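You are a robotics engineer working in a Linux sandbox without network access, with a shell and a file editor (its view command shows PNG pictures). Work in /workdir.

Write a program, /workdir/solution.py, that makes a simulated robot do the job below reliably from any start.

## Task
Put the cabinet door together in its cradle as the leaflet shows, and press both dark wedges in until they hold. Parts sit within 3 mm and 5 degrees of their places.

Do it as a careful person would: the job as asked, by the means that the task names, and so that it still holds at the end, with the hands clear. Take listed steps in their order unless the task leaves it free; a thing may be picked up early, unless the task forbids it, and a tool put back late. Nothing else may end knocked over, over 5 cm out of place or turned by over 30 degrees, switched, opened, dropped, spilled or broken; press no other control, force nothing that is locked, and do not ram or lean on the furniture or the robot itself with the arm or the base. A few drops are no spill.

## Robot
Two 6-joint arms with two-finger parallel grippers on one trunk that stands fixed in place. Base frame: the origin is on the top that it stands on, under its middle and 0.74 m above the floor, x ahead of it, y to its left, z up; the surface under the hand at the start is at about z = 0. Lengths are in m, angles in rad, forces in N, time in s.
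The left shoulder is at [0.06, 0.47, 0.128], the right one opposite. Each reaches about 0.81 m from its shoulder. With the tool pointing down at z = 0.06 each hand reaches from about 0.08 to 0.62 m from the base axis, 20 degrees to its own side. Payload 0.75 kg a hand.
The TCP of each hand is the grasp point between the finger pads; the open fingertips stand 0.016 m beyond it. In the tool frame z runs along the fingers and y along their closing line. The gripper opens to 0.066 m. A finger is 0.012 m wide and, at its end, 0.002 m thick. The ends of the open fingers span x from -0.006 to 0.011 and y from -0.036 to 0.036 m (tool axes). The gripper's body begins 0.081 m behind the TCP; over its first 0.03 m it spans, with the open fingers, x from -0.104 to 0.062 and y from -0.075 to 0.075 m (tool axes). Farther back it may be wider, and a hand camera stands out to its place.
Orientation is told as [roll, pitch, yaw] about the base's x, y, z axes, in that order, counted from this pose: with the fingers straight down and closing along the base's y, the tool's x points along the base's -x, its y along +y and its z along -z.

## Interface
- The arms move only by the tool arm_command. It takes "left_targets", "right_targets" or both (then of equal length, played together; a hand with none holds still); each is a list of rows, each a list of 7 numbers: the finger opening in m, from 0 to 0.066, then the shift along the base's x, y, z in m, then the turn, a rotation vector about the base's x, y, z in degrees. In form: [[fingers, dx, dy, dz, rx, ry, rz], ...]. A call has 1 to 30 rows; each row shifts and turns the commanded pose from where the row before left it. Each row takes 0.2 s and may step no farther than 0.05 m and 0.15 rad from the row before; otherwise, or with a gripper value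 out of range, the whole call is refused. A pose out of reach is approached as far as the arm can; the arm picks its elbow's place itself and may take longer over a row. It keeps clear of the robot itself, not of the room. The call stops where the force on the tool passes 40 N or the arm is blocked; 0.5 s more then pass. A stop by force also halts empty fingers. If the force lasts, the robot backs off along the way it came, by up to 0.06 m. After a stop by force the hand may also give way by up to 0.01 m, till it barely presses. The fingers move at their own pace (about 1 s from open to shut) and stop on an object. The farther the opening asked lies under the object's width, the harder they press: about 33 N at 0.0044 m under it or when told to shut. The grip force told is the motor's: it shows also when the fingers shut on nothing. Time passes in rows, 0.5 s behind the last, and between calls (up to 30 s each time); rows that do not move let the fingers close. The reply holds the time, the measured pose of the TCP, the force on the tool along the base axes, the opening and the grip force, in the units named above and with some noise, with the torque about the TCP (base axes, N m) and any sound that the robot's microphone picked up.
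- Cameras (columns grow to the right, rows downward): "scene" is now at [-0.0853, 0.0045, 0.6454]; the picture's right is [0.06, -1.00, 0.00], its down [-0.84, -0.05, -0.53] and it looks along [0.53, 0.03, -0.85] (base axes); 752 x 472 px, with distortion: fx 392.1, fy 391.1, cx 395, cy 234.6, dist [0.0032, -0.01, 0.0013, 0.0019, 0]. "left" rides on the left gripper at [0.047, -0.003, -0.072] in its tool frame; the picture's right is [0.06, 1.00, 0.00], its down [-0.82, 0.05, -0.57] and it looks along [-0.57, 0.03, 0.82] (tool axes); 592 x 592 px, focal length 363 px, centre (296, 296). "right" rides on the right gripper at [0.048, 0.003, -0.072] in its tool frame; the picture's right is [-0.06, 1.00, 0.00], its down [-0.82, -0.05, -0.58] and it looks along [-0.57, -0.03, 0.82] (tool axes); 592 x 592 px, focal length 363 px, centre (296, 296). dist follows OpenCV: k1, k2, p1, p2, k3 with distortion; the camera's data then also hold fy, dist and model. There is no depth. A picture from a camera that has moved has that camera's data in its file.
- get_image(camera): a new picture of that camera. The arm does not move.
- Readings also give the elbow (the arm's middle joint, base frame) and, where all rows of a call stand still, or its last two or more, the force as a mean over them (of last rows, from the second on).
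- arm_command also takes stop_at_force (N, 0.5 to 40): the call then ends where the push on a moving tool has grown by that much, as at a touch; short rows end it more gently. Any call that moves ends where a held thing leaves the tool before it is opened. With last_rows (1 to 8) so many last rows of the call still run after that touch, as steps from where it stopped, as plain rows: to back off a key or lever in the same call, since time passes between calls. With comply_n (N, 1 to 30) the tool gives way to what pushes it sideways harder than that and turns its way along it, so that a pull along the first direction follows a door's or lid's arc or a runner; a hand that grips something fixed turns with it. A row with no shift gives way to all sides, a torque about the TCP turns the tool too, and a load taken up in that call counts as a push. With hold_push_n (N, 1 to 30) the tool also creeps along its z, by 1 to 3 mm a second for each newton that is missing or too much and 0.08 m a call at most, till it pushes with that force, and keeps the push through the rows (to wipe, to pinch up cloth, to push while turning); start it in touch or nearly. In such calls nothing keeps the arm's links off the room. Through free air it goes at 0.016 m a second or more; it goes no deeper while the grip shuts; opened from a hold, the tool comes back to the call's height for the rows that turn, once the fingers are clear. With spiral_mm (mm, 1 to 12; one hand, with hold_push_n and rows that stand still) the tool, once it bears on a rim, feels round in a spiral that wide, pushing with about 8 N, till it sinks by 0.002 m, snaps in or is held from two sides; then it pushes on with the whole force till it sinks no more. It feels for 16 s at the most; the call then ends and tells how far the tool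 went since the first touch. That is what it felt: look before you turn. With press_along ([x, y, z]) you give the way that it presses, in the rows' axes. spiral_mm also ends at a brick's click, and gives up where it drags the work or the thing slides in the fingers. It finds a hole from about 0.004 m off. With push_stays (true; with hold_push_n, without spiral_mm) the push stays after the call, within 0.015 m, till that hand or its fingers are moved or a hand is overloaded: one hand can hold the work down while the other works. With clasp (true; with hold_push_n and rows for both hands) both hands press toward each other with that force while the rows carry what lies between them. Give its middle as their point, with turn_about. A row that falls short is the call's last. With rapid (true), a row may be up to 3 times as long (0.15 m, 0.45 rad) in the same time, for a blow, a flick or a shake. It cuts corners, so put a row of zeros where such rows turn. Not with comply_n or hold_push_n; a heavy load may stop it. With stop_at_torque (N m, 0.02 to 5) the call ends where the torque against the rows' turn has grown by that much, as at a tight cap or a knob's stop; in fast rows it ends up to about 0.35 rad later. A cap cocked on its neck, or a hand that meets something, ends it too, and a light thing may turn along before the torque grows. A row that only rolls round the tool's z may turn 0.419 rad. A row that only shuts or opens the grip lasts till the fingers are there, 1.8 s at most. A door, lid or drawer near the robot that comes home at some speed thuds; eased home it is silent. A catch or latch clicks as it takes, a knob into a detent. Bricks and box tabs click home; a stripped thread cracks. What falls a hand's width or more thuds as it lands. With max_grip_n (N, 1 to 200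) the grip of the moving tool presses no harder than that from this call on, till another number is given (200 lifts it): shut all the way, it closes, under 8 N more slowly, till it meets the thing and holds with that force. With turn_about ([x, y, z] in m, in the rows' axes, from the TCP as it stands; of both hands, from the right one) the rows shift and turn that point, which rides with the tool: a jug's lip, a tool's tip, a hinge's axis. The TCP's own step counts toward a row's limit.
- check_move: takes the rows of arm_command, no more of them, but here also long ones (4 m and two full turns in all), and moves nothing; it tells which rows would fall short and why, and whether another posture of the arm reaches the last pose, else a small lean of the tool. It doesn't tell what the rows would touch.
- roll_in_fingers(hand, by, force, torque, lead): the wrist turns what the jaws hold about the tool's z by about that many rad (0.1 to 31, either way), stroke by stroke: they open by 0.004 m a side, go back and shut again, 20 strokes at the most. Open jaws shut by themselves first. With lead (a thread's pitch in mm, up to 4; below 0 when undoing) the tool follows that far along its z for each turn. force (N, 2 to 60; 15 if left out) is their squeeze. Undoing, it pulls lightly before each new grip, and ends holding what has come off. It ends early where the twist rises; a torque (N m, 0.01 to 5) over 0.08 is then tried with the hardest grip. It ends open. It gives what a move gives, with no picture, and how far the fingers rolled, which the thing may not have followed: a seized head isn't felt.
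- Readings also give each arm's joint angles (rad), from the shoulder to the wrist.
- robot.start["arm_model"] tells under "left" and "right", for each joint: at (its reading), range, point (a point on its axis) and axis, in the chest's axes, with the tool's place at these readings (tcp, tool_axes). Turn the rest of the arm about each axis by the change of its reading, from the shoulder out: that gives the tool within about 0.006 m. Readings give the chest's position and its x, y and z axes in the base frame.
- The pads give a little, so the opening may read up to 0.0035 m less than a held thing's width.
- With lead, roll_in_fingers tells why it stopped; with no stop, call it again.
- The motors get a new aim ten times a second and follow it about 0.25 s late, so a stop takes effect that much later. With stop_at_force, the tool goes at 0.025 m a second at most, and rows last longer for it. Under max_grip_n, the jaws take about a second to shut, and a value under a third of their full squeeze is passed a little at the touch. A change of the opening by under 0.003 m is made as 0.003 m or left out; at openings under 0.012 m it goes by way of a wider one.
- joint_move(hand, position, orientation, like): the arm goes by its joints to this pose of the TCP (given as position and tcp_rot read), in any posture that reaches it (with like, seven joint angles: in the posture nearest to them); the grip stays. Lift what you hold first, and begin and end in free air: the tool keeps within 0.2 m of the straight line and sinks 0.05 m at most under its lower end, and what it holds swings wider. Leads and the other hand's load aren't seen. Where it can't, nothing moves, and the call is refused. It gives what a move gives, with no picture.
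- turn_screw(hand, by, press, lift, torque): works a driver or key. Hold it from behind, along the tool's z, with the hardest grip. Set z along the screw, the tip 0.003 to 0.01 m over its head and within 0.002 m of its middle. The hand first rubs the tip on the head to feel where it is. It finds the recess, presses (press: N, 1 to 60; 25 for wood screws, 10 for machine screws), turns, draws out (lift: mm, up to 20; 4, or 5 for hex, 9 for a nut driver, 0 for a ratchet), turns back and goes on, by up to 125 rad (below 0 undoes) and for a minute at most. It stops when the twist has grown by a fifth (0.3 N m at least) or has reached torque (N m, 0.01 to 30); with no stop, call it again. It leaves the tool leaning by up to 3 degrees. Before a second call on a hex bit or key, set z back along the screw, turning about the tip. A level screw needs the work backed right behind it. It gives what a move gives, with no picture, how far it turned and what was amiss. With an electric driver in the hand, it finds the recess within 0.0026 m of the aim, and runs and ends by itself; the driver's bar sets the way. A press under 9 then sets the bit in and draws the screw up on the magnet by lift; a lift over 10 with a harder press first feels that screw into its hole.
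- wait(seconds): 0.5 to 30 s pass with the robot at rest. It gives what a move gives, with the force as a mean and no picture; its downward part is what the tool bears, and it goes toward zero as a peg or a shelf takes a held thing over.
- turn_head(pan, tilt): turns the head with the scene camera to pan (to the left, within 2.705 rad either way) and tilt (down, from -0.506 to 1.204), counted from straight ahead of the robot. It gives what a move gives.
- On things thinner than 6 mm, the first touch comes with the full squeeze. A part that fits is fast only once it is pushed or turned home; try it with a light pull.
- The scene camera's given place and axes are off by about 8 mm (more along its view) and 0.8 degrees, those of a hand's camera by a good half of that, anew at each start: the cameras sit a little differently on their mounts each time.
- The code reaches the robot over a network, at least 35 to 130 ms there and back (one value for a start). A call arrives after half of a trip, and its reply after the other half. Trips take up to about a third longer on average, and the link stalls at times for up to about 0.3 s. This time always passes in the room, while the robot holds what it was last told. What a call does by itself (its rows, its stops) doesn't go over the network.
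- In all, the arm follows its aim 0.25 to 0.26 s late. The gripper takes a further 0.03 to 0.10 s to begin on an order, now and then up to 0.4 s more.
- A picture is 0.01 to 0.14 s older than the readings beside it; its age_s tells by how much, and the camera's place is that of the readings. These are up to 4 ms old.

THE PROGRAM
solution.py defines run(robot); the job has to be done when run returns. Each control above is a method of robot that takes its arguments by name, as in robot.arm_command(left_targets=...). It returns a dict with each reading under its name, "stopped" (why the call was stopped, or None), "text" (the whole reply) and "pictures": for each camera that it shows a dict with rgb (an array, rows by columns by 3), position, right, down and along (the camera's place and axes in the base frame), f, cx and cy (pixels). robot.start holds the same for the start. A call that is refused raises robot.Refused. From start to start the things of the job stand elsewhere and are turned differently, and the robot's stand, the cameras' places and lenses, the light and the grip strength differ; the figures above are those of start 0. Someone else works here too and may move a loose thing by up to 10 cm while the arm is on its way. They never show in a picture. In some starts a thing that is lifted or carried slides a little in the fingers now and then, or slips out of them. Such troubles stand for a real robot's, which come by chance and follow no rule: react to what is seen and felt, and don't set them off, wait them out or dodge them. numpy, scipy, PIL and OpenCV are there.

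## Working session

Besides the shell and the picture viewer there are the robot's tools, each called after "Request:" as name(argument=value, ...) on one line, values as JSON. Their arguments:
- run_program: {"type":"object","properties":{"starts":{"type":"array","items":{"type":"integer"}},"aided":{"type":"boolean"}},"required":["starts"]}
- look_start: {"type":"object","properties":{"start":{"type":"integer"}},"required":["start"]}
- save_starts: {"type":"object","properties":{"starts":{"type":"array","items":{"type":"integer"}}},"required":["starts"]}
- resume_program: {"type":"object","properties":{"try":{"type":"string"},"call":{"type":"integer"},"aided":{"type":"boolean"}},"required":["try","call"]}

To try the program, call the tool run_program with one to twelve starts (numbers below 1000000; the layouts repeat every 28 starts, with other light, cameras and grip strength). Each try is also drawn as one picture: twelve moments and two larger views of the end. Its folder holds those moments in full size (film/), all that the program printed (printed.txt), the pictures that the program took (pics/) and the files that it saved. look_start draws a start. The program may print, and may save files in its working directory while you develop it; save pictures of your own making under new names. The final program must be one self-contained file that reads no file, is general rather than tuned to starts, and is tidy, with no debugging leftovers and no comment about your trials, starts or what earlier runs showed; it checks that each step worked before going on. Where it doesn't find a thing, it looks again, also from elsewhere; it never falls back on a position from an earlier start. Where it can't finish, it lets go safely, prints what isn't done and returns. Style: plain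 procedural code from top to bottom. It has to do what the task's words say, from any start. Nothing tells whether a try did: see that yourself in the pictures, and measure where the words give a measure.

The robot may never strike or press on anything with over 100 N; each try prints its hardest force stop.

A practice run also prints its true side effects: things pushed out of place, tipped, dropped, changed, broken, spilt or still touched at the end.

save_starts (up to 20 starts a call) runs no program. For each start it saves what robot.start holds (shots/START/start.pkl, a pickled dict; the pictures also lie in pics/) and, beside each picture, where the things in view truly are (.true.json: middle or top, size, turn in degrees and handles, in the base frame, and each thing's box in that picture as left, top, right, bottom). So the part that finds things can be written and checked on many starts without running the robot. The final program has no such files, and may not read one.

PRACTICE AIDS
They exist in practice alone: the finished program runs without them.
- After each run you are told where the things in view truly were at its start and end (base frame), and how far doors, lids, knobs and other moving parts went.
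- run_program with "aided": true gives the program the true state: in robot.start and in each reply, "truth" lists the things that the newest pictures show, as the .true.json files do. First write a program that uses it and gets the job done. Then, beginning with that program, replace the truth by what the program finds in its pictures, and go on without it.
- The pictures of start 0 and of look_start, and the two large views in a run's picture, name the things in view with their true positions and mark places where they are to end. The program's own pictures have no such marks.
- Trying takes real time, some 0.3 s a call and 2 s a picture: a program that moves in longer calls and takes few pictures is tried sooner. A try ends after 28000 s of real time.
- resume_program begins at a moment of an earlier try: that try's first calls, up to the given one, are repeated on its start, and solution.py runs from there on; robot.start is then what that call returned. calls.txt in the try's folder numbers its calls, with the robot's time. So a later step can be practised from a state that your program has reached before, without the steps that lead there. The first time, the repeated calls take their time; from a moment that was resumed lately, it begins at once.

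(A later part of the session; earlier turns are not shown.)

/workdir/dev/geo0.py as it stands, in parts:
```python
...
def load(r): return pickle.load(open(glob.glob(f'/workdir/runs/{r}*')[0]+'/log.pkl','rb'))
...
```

```bash
cd /workdir; cat src/e_plan.py src/f_move.py; cat dev/lib.py
```

```text
# ---------------------------------------------------------------- room to move

# Balls that cover the arm, as x, y, z and radius in millimetres in each link's frame.
FINGER_BALLS = np.array([
    (3, 1, 15, 1.5), (7, 1, 15, 1.5), (0, 2.5, 8, 2.5), (9, 2.5, 8, 2.5), (-2, 4, 0, 3.7), (10, 4, 0, 3.7),
    (-5, 6, -10, 5.5), (12, 6, -10, 5.5), (-9, 8.5, -22, 7.5), (14, 8.5, -22, 7.5), (-13, 11, -35, 10),
    (16, 11, -35, 10), (-14, 14, -50, 13), (15, 14, -50, 13), (-10, 15, -66, 13), (10, 15, -66, 13)]) / 1000
PALM_BALLS = np.array(
    [(x, y, -88, 16) for x in (-10, 10) for y in (-64, -42, -20, 0, 20, 42, 64)]
    + [(51, 0, -82, 15), (32, 0, -85, 9), (-8, 0, -118, 32), (-60, 0, -125, 24), (-85, 2, -120, 30),
       (-108, 2, -112, 28)]) / 1000
LINK_BALLS = {1: np.array([(0, 0, z, 28) for z in (120, 165, 210, 255)] + [(20, 0, 300, 45)]) / 1000,
              2: np.array([(0, 0, z, r) for z, r in ((0, 52), (50, 50), (95, 40), (135, 28), (170, 28),
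                                                     (205, 38), (245, 38))]) / 1000,
              4: np.array([(0, 0, 0, 42), (0, 0, 40, 32)]) / 1000}
LEVERS = np.array([0.6, 0.6, 0.5, 0.25, 0.3, 0.15])
PARKED = np.array([0.0, -0.6, 1.6, 0.0, 1.9, 0.0])
ROOM = 0.022


def hand_balls(opening):
    finger = FINGER_BALLS + [0, opening / 2, 0, 0]
    return np.vstack([finger, finger * [1, -1, 1, 1], PALM_BALLS])


def gaps_to(bodies, centres, radii):
    """For each row of balls, their least distance from the bodies; at most about ROOM."""
    points, sizes = centres.reshape(-1, 3), np.broadcast_to(radii, centres.shape[:-1]).ravel()
    gaps = np.full(len(points), ROOM + 0.01)
    for shape, frame in bodies:
        local = (points - frame[:3, 3]) @ frame[:3, :3]
        near = np.nonzero(np.maximum(shape["low"] - local, local - shape["high"]).max(1) - sizes < gaps)[0]
        if len(near):
            local = local[near]
            outside = np.maximum(shape["boxes"][:, 0] - local[:, None], local[:, None] - shape["boxes"][:, 1])
            to_box = np.linalg.norm(np.maximum(outside, 0), axis=2) + np.minimum(outside.max(2), 0)
            planes = shape["planes"]
            to_planes = (np.tensordot(local, planes[..., :3], (1, 2)) + planes[..., 3]).max(2)
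            gaps[near] = np.minimum(gaps[near], np.maximum(to_box, to_planes).min(1) - sizes[near])
    return gaps.reshape(centres.shape[:-1]).min(-1)


def placed_balls(axes, origin, balls):
    return balls[:, :3] @ np.swapaxes(axes, -1, -2) + origin[..., None, :]


def room_for(arm, joints, bodies, opening, load=None, floor=0.0):
    """The least clearance of the arm and its load, from the bodies and from itself, in each posture."""
    axes, origins = links(arm["hand"], np.reshape(joints, (-1, 6)), arm["errors"])
    own = hand_balls(opening) if load is None else np.vstack([hand_balls(opening), load])
    hand = placed_balls(axes[5], origins[5], own)
    limbs = np.concatenate([placed_balls(axes[k], origins[k], balls) for k, balls in LINK_BALLS.items()], 1)
    sizes = np.vstack(list(LINK_BALLS.values()))[:, 3]
    outer, outer_sizes = np.concatenate([hand, limbs[:, 5:]], 1), np.r_[own[:, 3], sizes[5:]]
    stands = STANDS + [(SHAPES["head"], pose())]
    inner = np.linalg.norm(hand[:, :, None] - limbs[:, None, :-2], axis=3) - own[:, 3, None] - sizes[:-2]
    return np.min([gaps_to(bodies + stands, outer, outer_sizes), gaps_to(bodies, limbs[:, :5], sizes[:5]),
                   (outer[..., 2] - outer_sizes).min(1) - floor, inner.min((1, 2)) + 0.015], 0)


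def load_balls(shape, grip):
    points = apply(grip, np.vstack([shape["skin"][:70], shape["points"][::len(shape["points"]) // 40 + 1]]))
    return np.c_[points, np.full(len(points), 0.002)]


def route(start, goal, room, rng):
    """Postures that lead from start to goal with room to spare, or None. room(postures) tells the clearance."""
    ends = np.array([start, goal])
    at_ends = np.minimum(room(ends), ROOM) - 0.002

    def passable(one, two):
        path = np.linspace(one, two, 2 + int(np.abs(two - one) @ LEVERS / 0.025))
        need = np.minimum((at_ends + 0.08 * np.abs(path[:, None] - ends) @ LEVERS).min(1), ROOM)
        return all((room(path[part]) >= need[part]).all() for part in (np.s_[2::5], np.s_[:]) if len(path[part]))

    trees, path = [[(start, None)], [(goal, None)]], [start, goal] if passable(start, goal) else None
    for attempt in range(900):
        if path:
            break
        grown, other = trees[attempt % 2], trees[1 - attempt % 2]
        aim = rng.uniform(np.maximum(ends.min(0) - 0.9, LOWEST), np.minimum(ends.max(0) + 0.9, HIGHEST))
        if attempt % 6 < 2:
            aim = grown[rng.integers(len(grown))][0] - rng.uniform(0, 0.4, 6) * [0, 1, 1, 0, 0, 0]
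        parent = min(grown, key=lambda node: length((node[0] - aim) * LEVERS))
        stride = min(1.0, rng.uniform(0.04, 0.3) / (length((aim - parent[0]) * LEVERS) + 1e-9))
        node = (np.clip(parent[0] + stride * (aim - parent[0]), LOWEST, HIGHEST), parent)
        if not passable(parent[0], node[0]):
            continue
        grown.append(node)
        twin = min(other, key=lambda near: length((near[0] - node[0]) * LEVERS))
        if passable(node[0], twin[0]):
            path = []
            for branch in (twin, node) if attempt % 2 else (node, twin):
                path.reverse()
                while branch:
                    path.append(branch[0])
                    branch = branch[1]
    if not path:
        return None
    short, at = [], 0
    while at < len(path) - 1:
        at = next(k for k in range(len(path) - 1, at, -1) if k == at + 1 or passable(path[at], path[k]))
        short.append(path[at])
    return short


def strain(joints):
    """A cost for postures near a stretched elbow, a straight wrist or a joint's end."""
    return (3 * np.maximum(0.65 - joints[..., 2], 0) + 4 * np.maximum(0.45 - np.abs(joints[..., 4]), 0)
            + 2 * np.maximum(0.25 - np.minimum(joints - LOWEST, HIGHEST - joints), 0).sum(-1)
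            + 0.05 * np.abs(joints[..., 3]))


def reachable(arm, tools):
    """For chains of tool poses (chains, poses, 4, 4): which of them the arm can follow, its joints, their strain."""
    joints = postures(arm["hand"], tools, arm["errors"])
    smooth = (np.abs(np.diff(joints, axis=2)) < 0.9).all((2, 3)) & np.isfinite(joints).all((2, 3))
    smooth &= (np.abs(joints[..., 4]) > 0.15).all(2)
    way, chain = np.nonzero(smooth)
    return chain, joints[way, chain], strain(joints[way, chain]).max(1, initial=0)


# ---------------------------------------------------------------- grasps

PINCH = np.array([0.003, 0.0, 0.008])       # the middle of the pads, in the tool's frame
BACK_OFF = 0.045

# Per kind: the axis that the fingers close along, the width there, and the places to pinch, in millimetres.
PINCHES = {
    "rail": [(0, 20, [(0, y, z) for y in (-12, 0, 12) for z in range(-48, 49, 16)]),
             (1, 45, [(x, 0, z) for x in (-4, 0, 4) for z in range(-48, 49, 16)])],
    "panel": [(0, 16, [(0, y, z) for y in (-24, 0, 24) for z in (-32, 0, 32)])],
    "upper stile": [(0, 20, [(0, y, z) for y in (-24, -12, 0, 12, 24) for z in (-12, 0, 8, 14, 18)]),
                    (2, 45, [(x, y, 0) for x in (-3, 0, 3) for y in (-24, 0, 24)])],
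    "wedge": [(0, 7.4, [(0, 0, z) for z in (-14, -6, 2, 8, 14, 19)]),
              (1, 9.5, [(x, 0, z) for x in (-6.5, 6.5) for z in (-6, 2, 10)])],
}
HALF_TURNS = [pose(), turn(z=np.pi), turn(y=np.pi), turn(x=np.pi)]
SYMMETRIES = {"middle rail": HALF_TURNS, "end rail": HALF_TURNS[::2], "panel": HALF_TURNS,
              "upper stile": HALF_TURNS[:2], "wedge": HALF_TURNS[:2]}


def make_grasps(kind):
    """Tool poses in the part's frame that hold it, with their widths and a cost for an unsure hold."""
    tools, widths, costs = [], [], []
    shape = SHAPES[kind]
    for axis, width, pinches in PINCHES[kind]:
        closing, first = np.eye(3)[axis], np.eye(3)[(axis + 1) % 3]
        for pinch in np.array(pinches) / 1000:
            for angle in np.radians(np.arange(0, 360, 15)):
                along = rotation(closing * angle) @ first
                edge = np.delete(shape["high"] if kind != "rail" else [0.01, 0.0225, 0.06], axis)
                shallow = max(0.0, 0.008 - (edge - np.abs(np.delete(pinch, axis))).min())
                for line in (closing, -closing):
                    axes = np.array([np.cross(line, along), line, along]).T
                    tools.append(pose(axes, pinch - axes @ PINCH))
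                    widths.append(width / 1000)
                    costs.append(length(pinch[:2] if kind == "upper stile" else pinch)
                                 * (30 if kind == "upper stile" else 6) + 100 * shallow)
    tools = np.array(tools)
    clear = gaps_to([(shape, pose())], placed_balls(tools[:, :3, :3], tools[:, :3, 3], PALM_BALLS), PALM_BALLS[:, 3])
    return tools[clear > 0.004], np.array(widths)[clear > 0.004], np.array(costs)[clear > 0.004]


GRASPS = {kind: make_grasps(kind) for kind in PINCHES}
GRASPS["end rail"] = GRASPS["middle rail"] = GRASPS["rail"]


def hands_apart(tools, width, tool, other_width):
    """Clearance between hands at these poses and one more hand, as each comes in or backs off."""
    balls = hand_balls(min(OPEN, width + 0.016))
    gaps = []
    for back, other_back, opening in ((0, 0, other_width), (0.02, 0, other_width), (BACK_OFF, 0, other_width),
                                      (0, 0, other_width + 0.012), (0, 0.02, other_width + 0.012)):
        moved = tools @ shift(z=-back)
        gaps.append(gaps_to(hand_bodies(tool @ shift(z=-other_back), opening),
                            placed_balls(moved[:, :3, :3], moved[:, :3, 3], balls), balls[:, 3]))
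    return np.min(gaps, 0)


# ---------------------------------------------------------------- moving

# A joint starts to move only once its aim leads it by this much, beyond what its load asks for.
FRICTION = np.array([0.006, 0.011, 0.009, 0.004, 0.004, 0.006])
GIVE = np.array([0.0035, 0.0035, 0.0028, 0.014, 0.014, 0.03])       # radians for each N m


def bodies_of(job, *without):
    """Shapes and poses of the things, but for the named ones."""
    return [(SHAPES[thing["kind"]], thing["pose"]) for name, thing in job["things"].items() if name not in without]


def tool_of(arm):
    return tool_pose(arm["hand"], arm["joints"], arm["errors"])


def holder_of(job, name):
    return next((arm for arm in job["arms"].values() if arm["held"] == name), None)


def call(job, control, **arguments):
    """Calls the robot and keeps its readings. Raises RuntimeError on a stop or if a held part is gone."""
    reply = getattr(job["robot"], control)(**arguments)
    for hand, arm in job["arms"].items():
        read_arm(arm, reply)
        if reply["stopped"] and (arguments.get("hand") == hand or hand + "_targets" in arguments):
            arm["aim"] = arm["joints"].copy()
    for arm in job["arms"].values():
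        if arm["held"]:
            thing = job["things"][arm["held"]]
            thing["pose"] = tool_of(arm) @ arm["grip"]
            if arm["width"] < 0.003:
                arm["held"] = None
                thing["state"] = "lost"
                raise RuntimeError(f"the {thing['kind']} slipped out of the hand")
    if reply["stopped"]:
        raise RuntimeError(f"a move was stopped: {reply['stopped']}")
    return reply


def read_arm(arm, reply):
    """Keeps the joint readings, made finer by the reading of the tool's place."""
    hand = arm["hand"]
    joints = np.delete(reply[hand + "_joint angles"], 2)
    axes, origins = links(hand, joints, NO_ERRORS)
    slopes = joint_slopes(hand, axes, origins, origins[5])[:3]
    miss = reply[hand + "_position"] - origins[5]
    arm["joints"] = joints + slopes.T @ np.linalg.solve(slopes @ slopes.T + 0.01 * np.eye(3), miss)
    arm["width"] = reply[hand + "_width"]
    arm["force"] = np.array(reply[hand + "_contact_force"])


def send(job, arm, aims):
    """Leads the arm through these joint aims, a row for each."""
    for first in range(0, len(aims), 30):
        rows = []
        for aim in aims[first:first + 30]:
            step = difference(tool_pose(arm["hand"], aim, NO_ERRORS), tool_pose(arm["hand"], arm["aim"], NO_ERRORS))
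            parts = 1 + int(max(length(step[:3]) / 0.045, length(step[3:]) / 0.14))
            rows += [[arm["opening"], *(step[:3] / parts).tolist(), *np.degrees(step[3:] / parts).tolist()]] * parts
            arm["aim"] = aim
        for start in range(0, len(rows), 30):
            call(job, "arm_command", **{arm["hand"] + "_targets": rows[start:start + 30]})


def set_fingers(job, arm, opening):
    opening = float(np.clip(opening, 0, OPEN))
    if opening != arm["opening"]:
        arm["opening"] = opening
        send(job, arm, [arm["aim"]])


def sag(arm, joints):
    """The lead that the joints need to bear the arm's own weight."""
    origins = links(arm["hand"], joints, NO_ERRORS)[1]
    return np.array([0, -0.036 * length((origins[3] - origins[0])[:2]), -0.009, 0, 0, 0])


def swing(job, arm, goal, splits=0):
    """One straight move in joint space; in halves or by rows if the robot refuses it."""
    start, aim = arm["joints"], goal + sag(arm, goal)
    tool = tool_pose(arm["hand"], aim, NO_ERRORS)
    try:
        before, arm["aim"] = arm["aim"], aim
        call(job, "joint_move", hand=arm["hand"], position=tool[:3, 3].tolist(),
             orientation=Rotation.from_matrix(tool[:3, :3] @ TOOL_DOWN).as_euler("xyz").tolist(),
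             like=np.insert(aim, 2, 0).tolist())
    except job["robot"].Refused:
        arm["aim"] = before
        if splits < 2:
            swing(job, arm, (start + goal) / 2, splits + 1)
            return swing(job, arm, goal, splits + 1)
        send(job, arm, np.linspace(before, aim, 2 + int(np.abs(aim - before).max() / 0.06))[1:])
    if np.abs(arm["joints"] - goal).max() > 0.12:
        raise RuntimeError(f"the {arm['hand']} arm did not get to its posture")
    moved = np.abs(goal - start) > 0.04
    arm["lead"] = np.where(moved, aim - arm["joints"] - FRICTION * np.sign(goal - start), sag(arm, goal))


def obstacles_for(job, arm, *without):
    return bodies_of(job, arm["held"], *without) + arm_bodies(job["arms"][OTHER[arm["hand"]]])


def load_of(job, arm):
    return load_balls(SHAPES[job["things"][arm["held"]]["kind"]], arm["grip"]) if arm["held"] else None


def travel(job, arm, goal):
    """Takes the arm and what it holds to a posture, round everything that is known."""
    if np.abs(goal - arm["joints"]).max() < 0.03:
        return
    bodies, load = obstacles_for(job, arm), load_of(job, arm)
    path = route(arm["joints"], goal,
                 lambda joints: room_for(arm, joints, bodies, arm["width"], load, job["floor"]), job["rng"])
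    if path is None:
        raise RuntimeError(f"no free way for the {arm['hand']} arm")
    for corner in path:
        for stage in np.linspace(arm["joints"], corner, 2 + int(np.abs(corner - arm["joints"]) @ LEVERS / 0.9))[1:]:
            swing(job, arm, stage)


def park(job, arm):
    travel(job, arm, PARKED)


def steer(job, arm, goal, pace=0.01, free=True):
    """Leads the tool along a straight line, making up for the joints' friction and sag."""
    start = tool_of(arm)
    change = difference(goal, start)
    count = 1 + int(max(length(change[:3]), 0.2 * length(change[3:])) / pace)
    tools = np.array([nudged(start, change * k / count) for k in range(1, count + 1)])
    path = postures(arm["hand"], tools, arm["errors"])[int(arm["joints"][4] < 0)]
    steps = np.diff(np.vstack([arm["joints"], path]), axis=0)
    if not (np.abs(steps) < 0.4).all():
        raise RuntimeError(f"the {arm['hand']} arm can't follow a straight line here")
    before = arm["joints"]
    lead = np.clip(arm["aim"] - before, arm["lead"] - 1.7 * FRICTION, arm["lead"] + 1.7 * FRICTION)
    aims = []
    for joints, step in zip(path, steps):
        way = np.sign(step) * (np.abs(step) * count > 0.001)
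        wanted = arm["lead"] + 0.85 * FRICTION * way
        lead = np.where(way * (wanted - lead) > 0, wanted, lead)
        aims.append(joints + lead)
    send(job, arm, aims)
    if free and length(difference(goal, tool_of(arm))[:3]) < 0.005:
        seen = arm["aim"] - arm["joints"] - FRICTION * way
        arm["lead"] = np.where(way * (arm["joints"] - before) > 0.002, (arm["lead"] + seen) / 2, arm["lead"])


def settle(job, arm, goal, point=PINCH, within=0.0008, tries=6):
    """Steers until the tool's given point is that near to where it should be. Gives the miss that is left."""
    for attempt in range(tries + 1):
        tool = tool_of(arm)
        miss = length(apply(goal, point) - apply(tool, point))
        if attempt == tries or (miss < within and length(difference(goal, tool)[3:]) < 0.012):
            return miss
        steer(job, arm, goal)


def press(job, arm, point, force):
    """Lets the tool's given point bear with this force on what it touches."""
    axes, origins = links(arm["hand"], arm["joints"], arm["errors"])
    torques = force @ joint_slopes(arm["hand"], axes, origins, apply(tool_of(arm), point))[:3]
    aim = arm["joints"] + arm["lead"] + GIVE * torques + FRICTION * np.clip(torques / 0.5, -1, 1) * 0.8
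    send(job, arm, np.linspace(arm["aim"], aim, 2 + int(np.abs(aim - arm["aim"]).max() / 0.015))[1:])


# ---------------------------------------------------------------- looking

def snap(job, camera):
    """A picture whose camera pose is fitted to the cradle and racks; this also calibrates the camera or arm."""
    view = view_of(job["robot"].get_image(camera=camera)["pictures"][camera])
    view["robot"] = STANDS + [body for arm in job["arms"].values() for body in arm_bodies(arm)]
    arm = job["arms"].get(camera)
    jitter = spread_of(0.0004, 0.0012)
    if arm:
        view["pose"], slope = camera_model(arm, arm["joints"])
        doubt, wide = slope @ arm["doubt"] @ slope.T + 2 * jitter, spread_of(0.008, 0.04)
    else:
        view["pose"], doubt = job["scene"] or (view["pose"], spread_of(0.008, 0.015))
        wide = spread_of(0.008, 0.015)
    colour = table_colour(view, bodies_of(job))
    if colour is not None and len(job["table"][camera]) < 7:
        job["table"][camera].append(colour)
    usual = np.median(job["table"][camera] or job["table"]["scene"], 0)
    view["table"] = usual if colour is None else usual - usual.mean() + colour.mean()
    fixed = [(SHAPES[thing["kind"]], thing["pose"]) for thing in job["things"].values() if thing["state"] == "fixed"]
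    if not fixed:
        return view
    others = bodies_of(job, *JIG)
    found = fit_camera(view, fixed, others, view["pose"], doubt, job["rng"])
    for _ in range(3):
        if found["support"] < 0.55 and found["count"] > 60 and (not arm or len(arm["sightings"]) < 6):
            again = fit_camera(view, fixed, others, view["pose"], wide, job["rng"])
            found = again if again["support"] > found["support"] else found
    if found["support"] >= 0.55 and found["count"] > 30:
        view["pose"] = found["pose"]
        if not arm:
            job["scene"] = view["pose"], 2 * jitter
        elif found["count"] > 60:
            trust = np.linalg.inv(np.linalg.inv(found["weight"] / 4 + np.eye(6)) + jitter)
            arm["sightings"].append((arm["joints"], view["pose"], trust))
            calibrate(arm)
    if not arm:
        job["scene view"] = view
    return view


def viewpoint(job, arm, points, distance, liking, without=(), keep_off=()):
    """The posture from which the hand's camera best shows the points; liking(view, joints) adds to the choice."""
    rng, middle = job["rng"], points.mean(0)
    count = 1500
    rise, heading = rng.uniform(0.15, 1.45, count), rng.uniform(-np.pi, np.pi, count)
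    axes = about(2, heading) @ about(1, np.pi / 2 + rise) @ about(2, rng.uniform(-np.pi, np.pi, count))
    cameras = np.tile(np.eye(4), (count, 1, 1))
    cameras[:, :3, 3] = middle - axes[..., 2] * rng.uniform(*distance, (count, 1))
    cameras[:, :3, :3] = axes @ about(0, -rng.uniform(0.0, 0.4, count))
    _, joints, cost = reachable(arm, (cameras @ inverse(arm["mount"]))[:, None])
    joints = joints[:, 0]
    cost = 0.2 * cost + 0.08 * np.abs(joints - arm["joints"]) @ LEVERS
    kept = np.nonzero(cost < np.quantile(np.r_[cost, 9], 0.7))[0][:300]
    if len(kept):
        bodies = obstacles_for(job, arm) + list(keep_off)
        kept = kept[room_for(arm, joints[kept], bodies, arm["width"], None, job["floor"]) > ROOM + 0.005][:60]
    best, most = None, -np.inf
    for index in kept:
        view = {**arm["lens"], "pose": camera_model(arm, joints[index])[0],
                "robot": STANDS + arm_bodies(arm, joints[index])[:2] + arm_bodies(job["arms"][OTHER[arm["hand"]]])}
        shown = showing(view, points, bodies_of(job, *without))
        worth = shown + liking(view, joints[index]) - cost[index]
        if shown > 0.2 and worth > most:
            best, most = joints[index], worth
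    return best


def look_at(job, arm, points, distance, liking, without=(), keep_off=()):
    """Takes the free hand to a good viewpoint and gives its picture in a list, or an empty list."""
    set_fingers(job, arm, OPEN)
    joints = viewpoint(job, arm, points, distance, liking, without, keep_off)
    if joints is None:
        return []
    travel(job, arm, joints)
    call(job, "wait", seconds=0.5)
    return [snap(job, arm["hand"])]


def skin_of(thing):
    return apply(thing["pose"], SHAPES[thing["kind"]]["skin"][:40])


def refit(job, name, views, doubt):
    """Fits a thing to the views, about where it should be. Keeps the new pose if the pictures bear it out."""
    thing = job["things"][name]
    shape, others = SHAPES[thing["kind"]], bodies_of(job, name)
    best = None
    for scale in (1, 3, 3, 6):
        found = fit_body(views, shape, others, thing["pose"], doubt * scale ** 2, job["rng"])
        if scale > 1:
            found = fit_body(views, shape, others, found["pose"], doubt, job["rng"])
        if not best or found["support"] > best["support"] + 0.03:
            best = found
        if best["support"] > 0.7:
            break
    if best["support"] < 0.5:
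        return False
    thing["pose"] = best["pose"]
    arm = holder_of(job, name)
    if arm:
        arm["grip"] = inverse(tool_of(arm)) @ thing["pose"]
    return True


def measure_held(job, arm, views):
    """Finds how the part lies in the hand. It can slide between the pads and turn about their line."""
    tool, thing = tool_of(arm), job["things"][arm["held"]]
    carry = carried_to(apply(tool, PINCH), thing["pose"][:3, 3])
    doubt = carry @ own_spread(tool, np.array([0.003, 0.0015, 0.003]), np.array([0.015, 0.04, 0.015])) @ carry.T
    if not refit(job, arm["held"], views, doubt):
        raise RuntimeError(f"the {thing['kind']} can't be made out in the hand")


import sys,pickle,glob,json,time,os
SRC=sorted(glob.glob('/workdir/src/[a-z]_*.py'))
for f in SRC: exec(compile(open(f).read(),f,'exec'),globals())
np.set_printoptions(precision=3,suppress=True,linewidth=200)
def grid(ims,cols,path='/workdir/v/a.png',scale=1):
    h=max(i.shape[0] for i in ims);w=max(i.shape[1] for i in ims);rows=(len(ims)+cols-1)//cols
    o=np.zeros((rows*h,cols*w,3),np.uint8)
    for k,i in enumerate(ims): o[k//cols*h:k//cols*h+i.shape[0],k%cols*w:k%cols*w+i.shape[1]]=i
    cv2.imwrite(path,cv2.resize(o,None,fx=scale,fy=scale,interpolation=cv2.INTER_AREA)[...,::-1])
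def truth_of(st): return json.load(open(f'/workdir/shots/{st}/pics/000_scene.true.json'))['things']
def cradle_of(truth):
    low=[t for t in truth if t['name']=='lower stile']
    c=low[0]['centre'] if low else np.round(np.mean([t['centre'] for t in truth if 'panel' in t['name']],0)-[.051,-.33,0],3)
    return shift(c[0],c[1])
def true_bodies(truth):
    C=cradle_of(truth);b={k:(SHAPES[k],C@shift(*v)) for k,v in JIG.items()}
    for i,t in enumerate(truth):
        k={'upper stile':'upper stile','end rail':'rail','middle rail':'rail','raised panel':'panel','dark wedge':'wedge','door leaflet':'leaflet'}.get(t['name'])
        R=rotation([0,0,np.radians(t['yaw']+90)])@rotation([0,np.radians(t['tilt'] if t['tilt']>5 else 0),0]);c=list(t['centre'])
        if k=='leaflet': c[2]=0
        if k: b[k+str(i)]=(SHAPES[k],pose(R,c))
    return b
def outline(im,C,f,c,bodies,col=(0,255,0)):
    for sh,T in bodies:
        for s in sh['solids']:
            X=apply(inverse(C)@T,s)
            if (X[:,2]<.005).any(): continue
            cv2.polylines(im,[cv2.convexHull(np.clip((X[:,:2]/X[:,2:]*f+c),-3000,3000).astype(np.int32))],True,col,1)
    return im
def dots(view,bodies,numbers,scale=1):
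    im=cv2.resize(np.clip(view['image'],0,255).astype(np.uint8),None,fx=scale,fy=scale,interpolation=cv2.INTER_CUBIC);s=edge_samples(view,bodies,numbers,2)
    if len(s['points']):
        o,w=edges_near(view,s,4)
        for uv,g in zip(s['pixels'],((np.abs(o)<1)&(w>.2)).any(1)): cv2.circle(im,tuple(int(round(x)) for x in (uv+.5)*scale-.5),0 if scale<2 else 1,(0,255,0) if g else (255,0,255),-1)
    return im
```

View /workdir/start0/pics/000_scene.png

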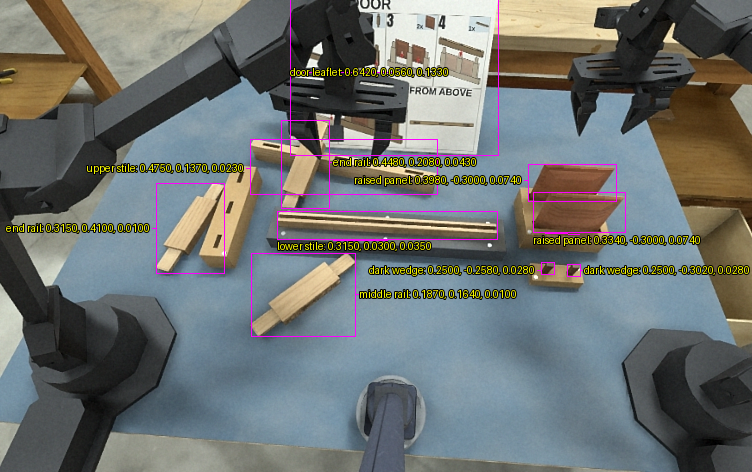

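```bash
cd /workdir; cat /tmp/t2.py; cat shots/0/pics/000_scene.true.json | python -c "
import json,sys
d=json.load(sys.stdin)
for t in d['things']: print(t)
"; python -c "
import pickle
s=pickle.load(open('shots/0/start.pkl','rb'))
print([k for k in s]); print({k:(v if k!='rgb' else v.shape) for k,v in s['pictures']['left'].items()})
print(s['left_joint angles'])
"; ls runs; cat runs/010_start1/calls.txt | head -20 | cut -c1-200
```

```text
exec(open('/workdir/dev/lib.py').read())
rng=np.random.default_rng(0);ims=[]
for st in range(0,40):
    r=pickle.load(open(f'/workdir/shots/{st}/start.pkl','rb'));v=view_of(r['pictures']['scene']);TB=true_bodies(truth_of(st))
    v['robot']=STANDS+sum([arm_bodies(dict(hand=h,errors=NO_ERRORS,joints=np.delete(r[h+'_joint angles'],2),width=.066)) for h in HANDS],[]);v['table']=table_colour(v,[])
    f=find([v],SHAPES['cradle'],[],rng,True)
    d=difference(f['pose'],TB['cradle'][1])
    print(st,'%.2f %.2f'%(f['score'],f['support']),(d[:3]*1000).round(0),np.degrees(d[3:]).round(1),end=' || ')
    f=find([v],SHAPES['leaflet'],[b for k,b in TB.items() if k in JIG],rng,True)
    d=difference(f['pose'],[b for k,b in TB.items() if 'leaf' in k][0][1])
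    print('%.2f %.2f'%(f['score'],f['support']),(d[:3]*1000).round(0),np.degrees(d[3:]).round(1))
{'name': 'upper stile', 'centre': [0.475, 0.137, 0.023], 'size': [0.4, 0.02, 0.045], 'yaw': -100.0, 'tilt': 0, 'foot_top_z': [0.0, 0.045], 'box': [250, 139, 437, 194]}
{'name': 'end rail', 'centre': [0.448, 0.208, 0.043], 'size': [0.045, 0.02, 0.208], 'yaw': 74.0, 'tilt': 67, 'foot_top_z': [-0.007, 0.094], 'box': [281, 120, 329, 208]}
{'name': 'middle rail', 'centre': [0.187, 0.164, 0.01], 'size': [0.045, 0.02, 0.208], 'yaw': 46.0, 'tilt': 90, 'foot_top_z': [0.0, 0.02], 'box': [251, 253, 355, 336]}
{'name': 'end rail', 'centre': [0.315, 0.41, 0.01], 'size': [0.045, 0.02, 0.208], 'yaw': 78.0, 'tilt': 90, 'foot_top_z': [0.0, 0.02], 'box': [156, 183, 224, 273]}
{'name': 'raised panel', 'centre': [0.334, -0.3, 0.074], 'size': [0.121, 0.016, 0.136], 'yaw': -90.0, 'tilt': 1, 'foot_top_z': [0.006, 0.142], 'box': [533, 192, 625, 232]}
{'name': 'raised panel', 'centre': [0.398, -0.3, 0.074], 'size': [0.121, 0.016, 0.136], 'yaw': -90.0, 'tilt': 1, 'foot_top_z': [0.006, 0.142], 'box': [528, 164, 616, 201]}
{'name': 'dark wedge', 'centre': [0.25, -0.258, 0.028], 'size': [0.012, 0.007, 0.048], 'yaw': -90.0, 'tilt': 0, 'foot_top_z': [0.004, 0.052], 'box': [541, 262, 554, 274]}
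{'name': 'dark wedge', 'centre': [0.25, -0.302, 0.028], 'size': [0.012, 0.007, 0.048], 'yaw': -90.0, 'tilt': 0, 'foot_top_z': [0.004, 0.052], 'box': [567, 264, 580, 276]}
{'name': 'lower stile', 'centre': [0.315, 0.03, 0.035], 'size': [0.4, 0.02, 0.045], 'yaw': -90.0, 'tilt': 0, 'foot_top_z': [0.012, 0.057], 'box': [277, 211, 497, 239]}
{'name': 'door leaflet', 'centre': [0.642, 0.056, 0.133], 'size': [0.42, 0.193, 0.265], 'yaw': -90.0, 'tilt': 0, 'foot_top_z': [0.0, 0.265], 'box': [290, -7, 498, 155]}
['stopped', 'text', 'clock', 'left_position', 'left_tcp_rot', 'left_contact_force', 'left_torque', 'left_width', 'left_grip_force', 'left_joint angles', 'left_elbow', 'right_position', 'right_tcp_rot', 'right_contact_force', 'right_torque', 'right_width', 'right_grip_force', 'right_joint angles', 'right_elbow', 'chest position', 'chest axes', 'head pan, tilt', 'pictures', 'arm_model']
{'position': array([0.2306, 0.0786, 0.3467]), 'right': array([-0.0538,  0.9984,  0.0201]), 'down': array([0.823 , 0.033 , 0.5671]), 'along': array([ 0.5654,  0.047 , -0.8235]), 'f': 363.4, 'cx': 296.0, 'cy': 296.0, 'age_s': 0.022, 'rgb': (592, 592, 3)}
[1.059, 0.367, 0.0, 0.908, 0.0, 1.89, 1.054]
002_start1
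004_start1
005_start1
006_start1
007_start13
008_start1
008_start13
008_start14
008_start20
008_start6
008_start8
009_start1
009_start13
009_start20
009_start6
010_start1
010_start13
1 1.2 s arm_command
2 2.4 s arm_command
3 4.4 s joint_move
4 6.2 s joint_move
5 7.2 s turn_head
6 10.6 s joint_move
7 12.6 s joint_move
8 13.7 s wait
9 14.5 s arm_command
10 15.6 s wait
11 15.6 s get_image
12 15.7 s get_image
13 17.5 s arm_command
14 18.6 s wait
15 18.6 s get_image
16 18.7 s get_image
17 18.8 s get_image
18 20.7 s joint_move
19 22.1 s arm_command
20 23.2 s wait
```

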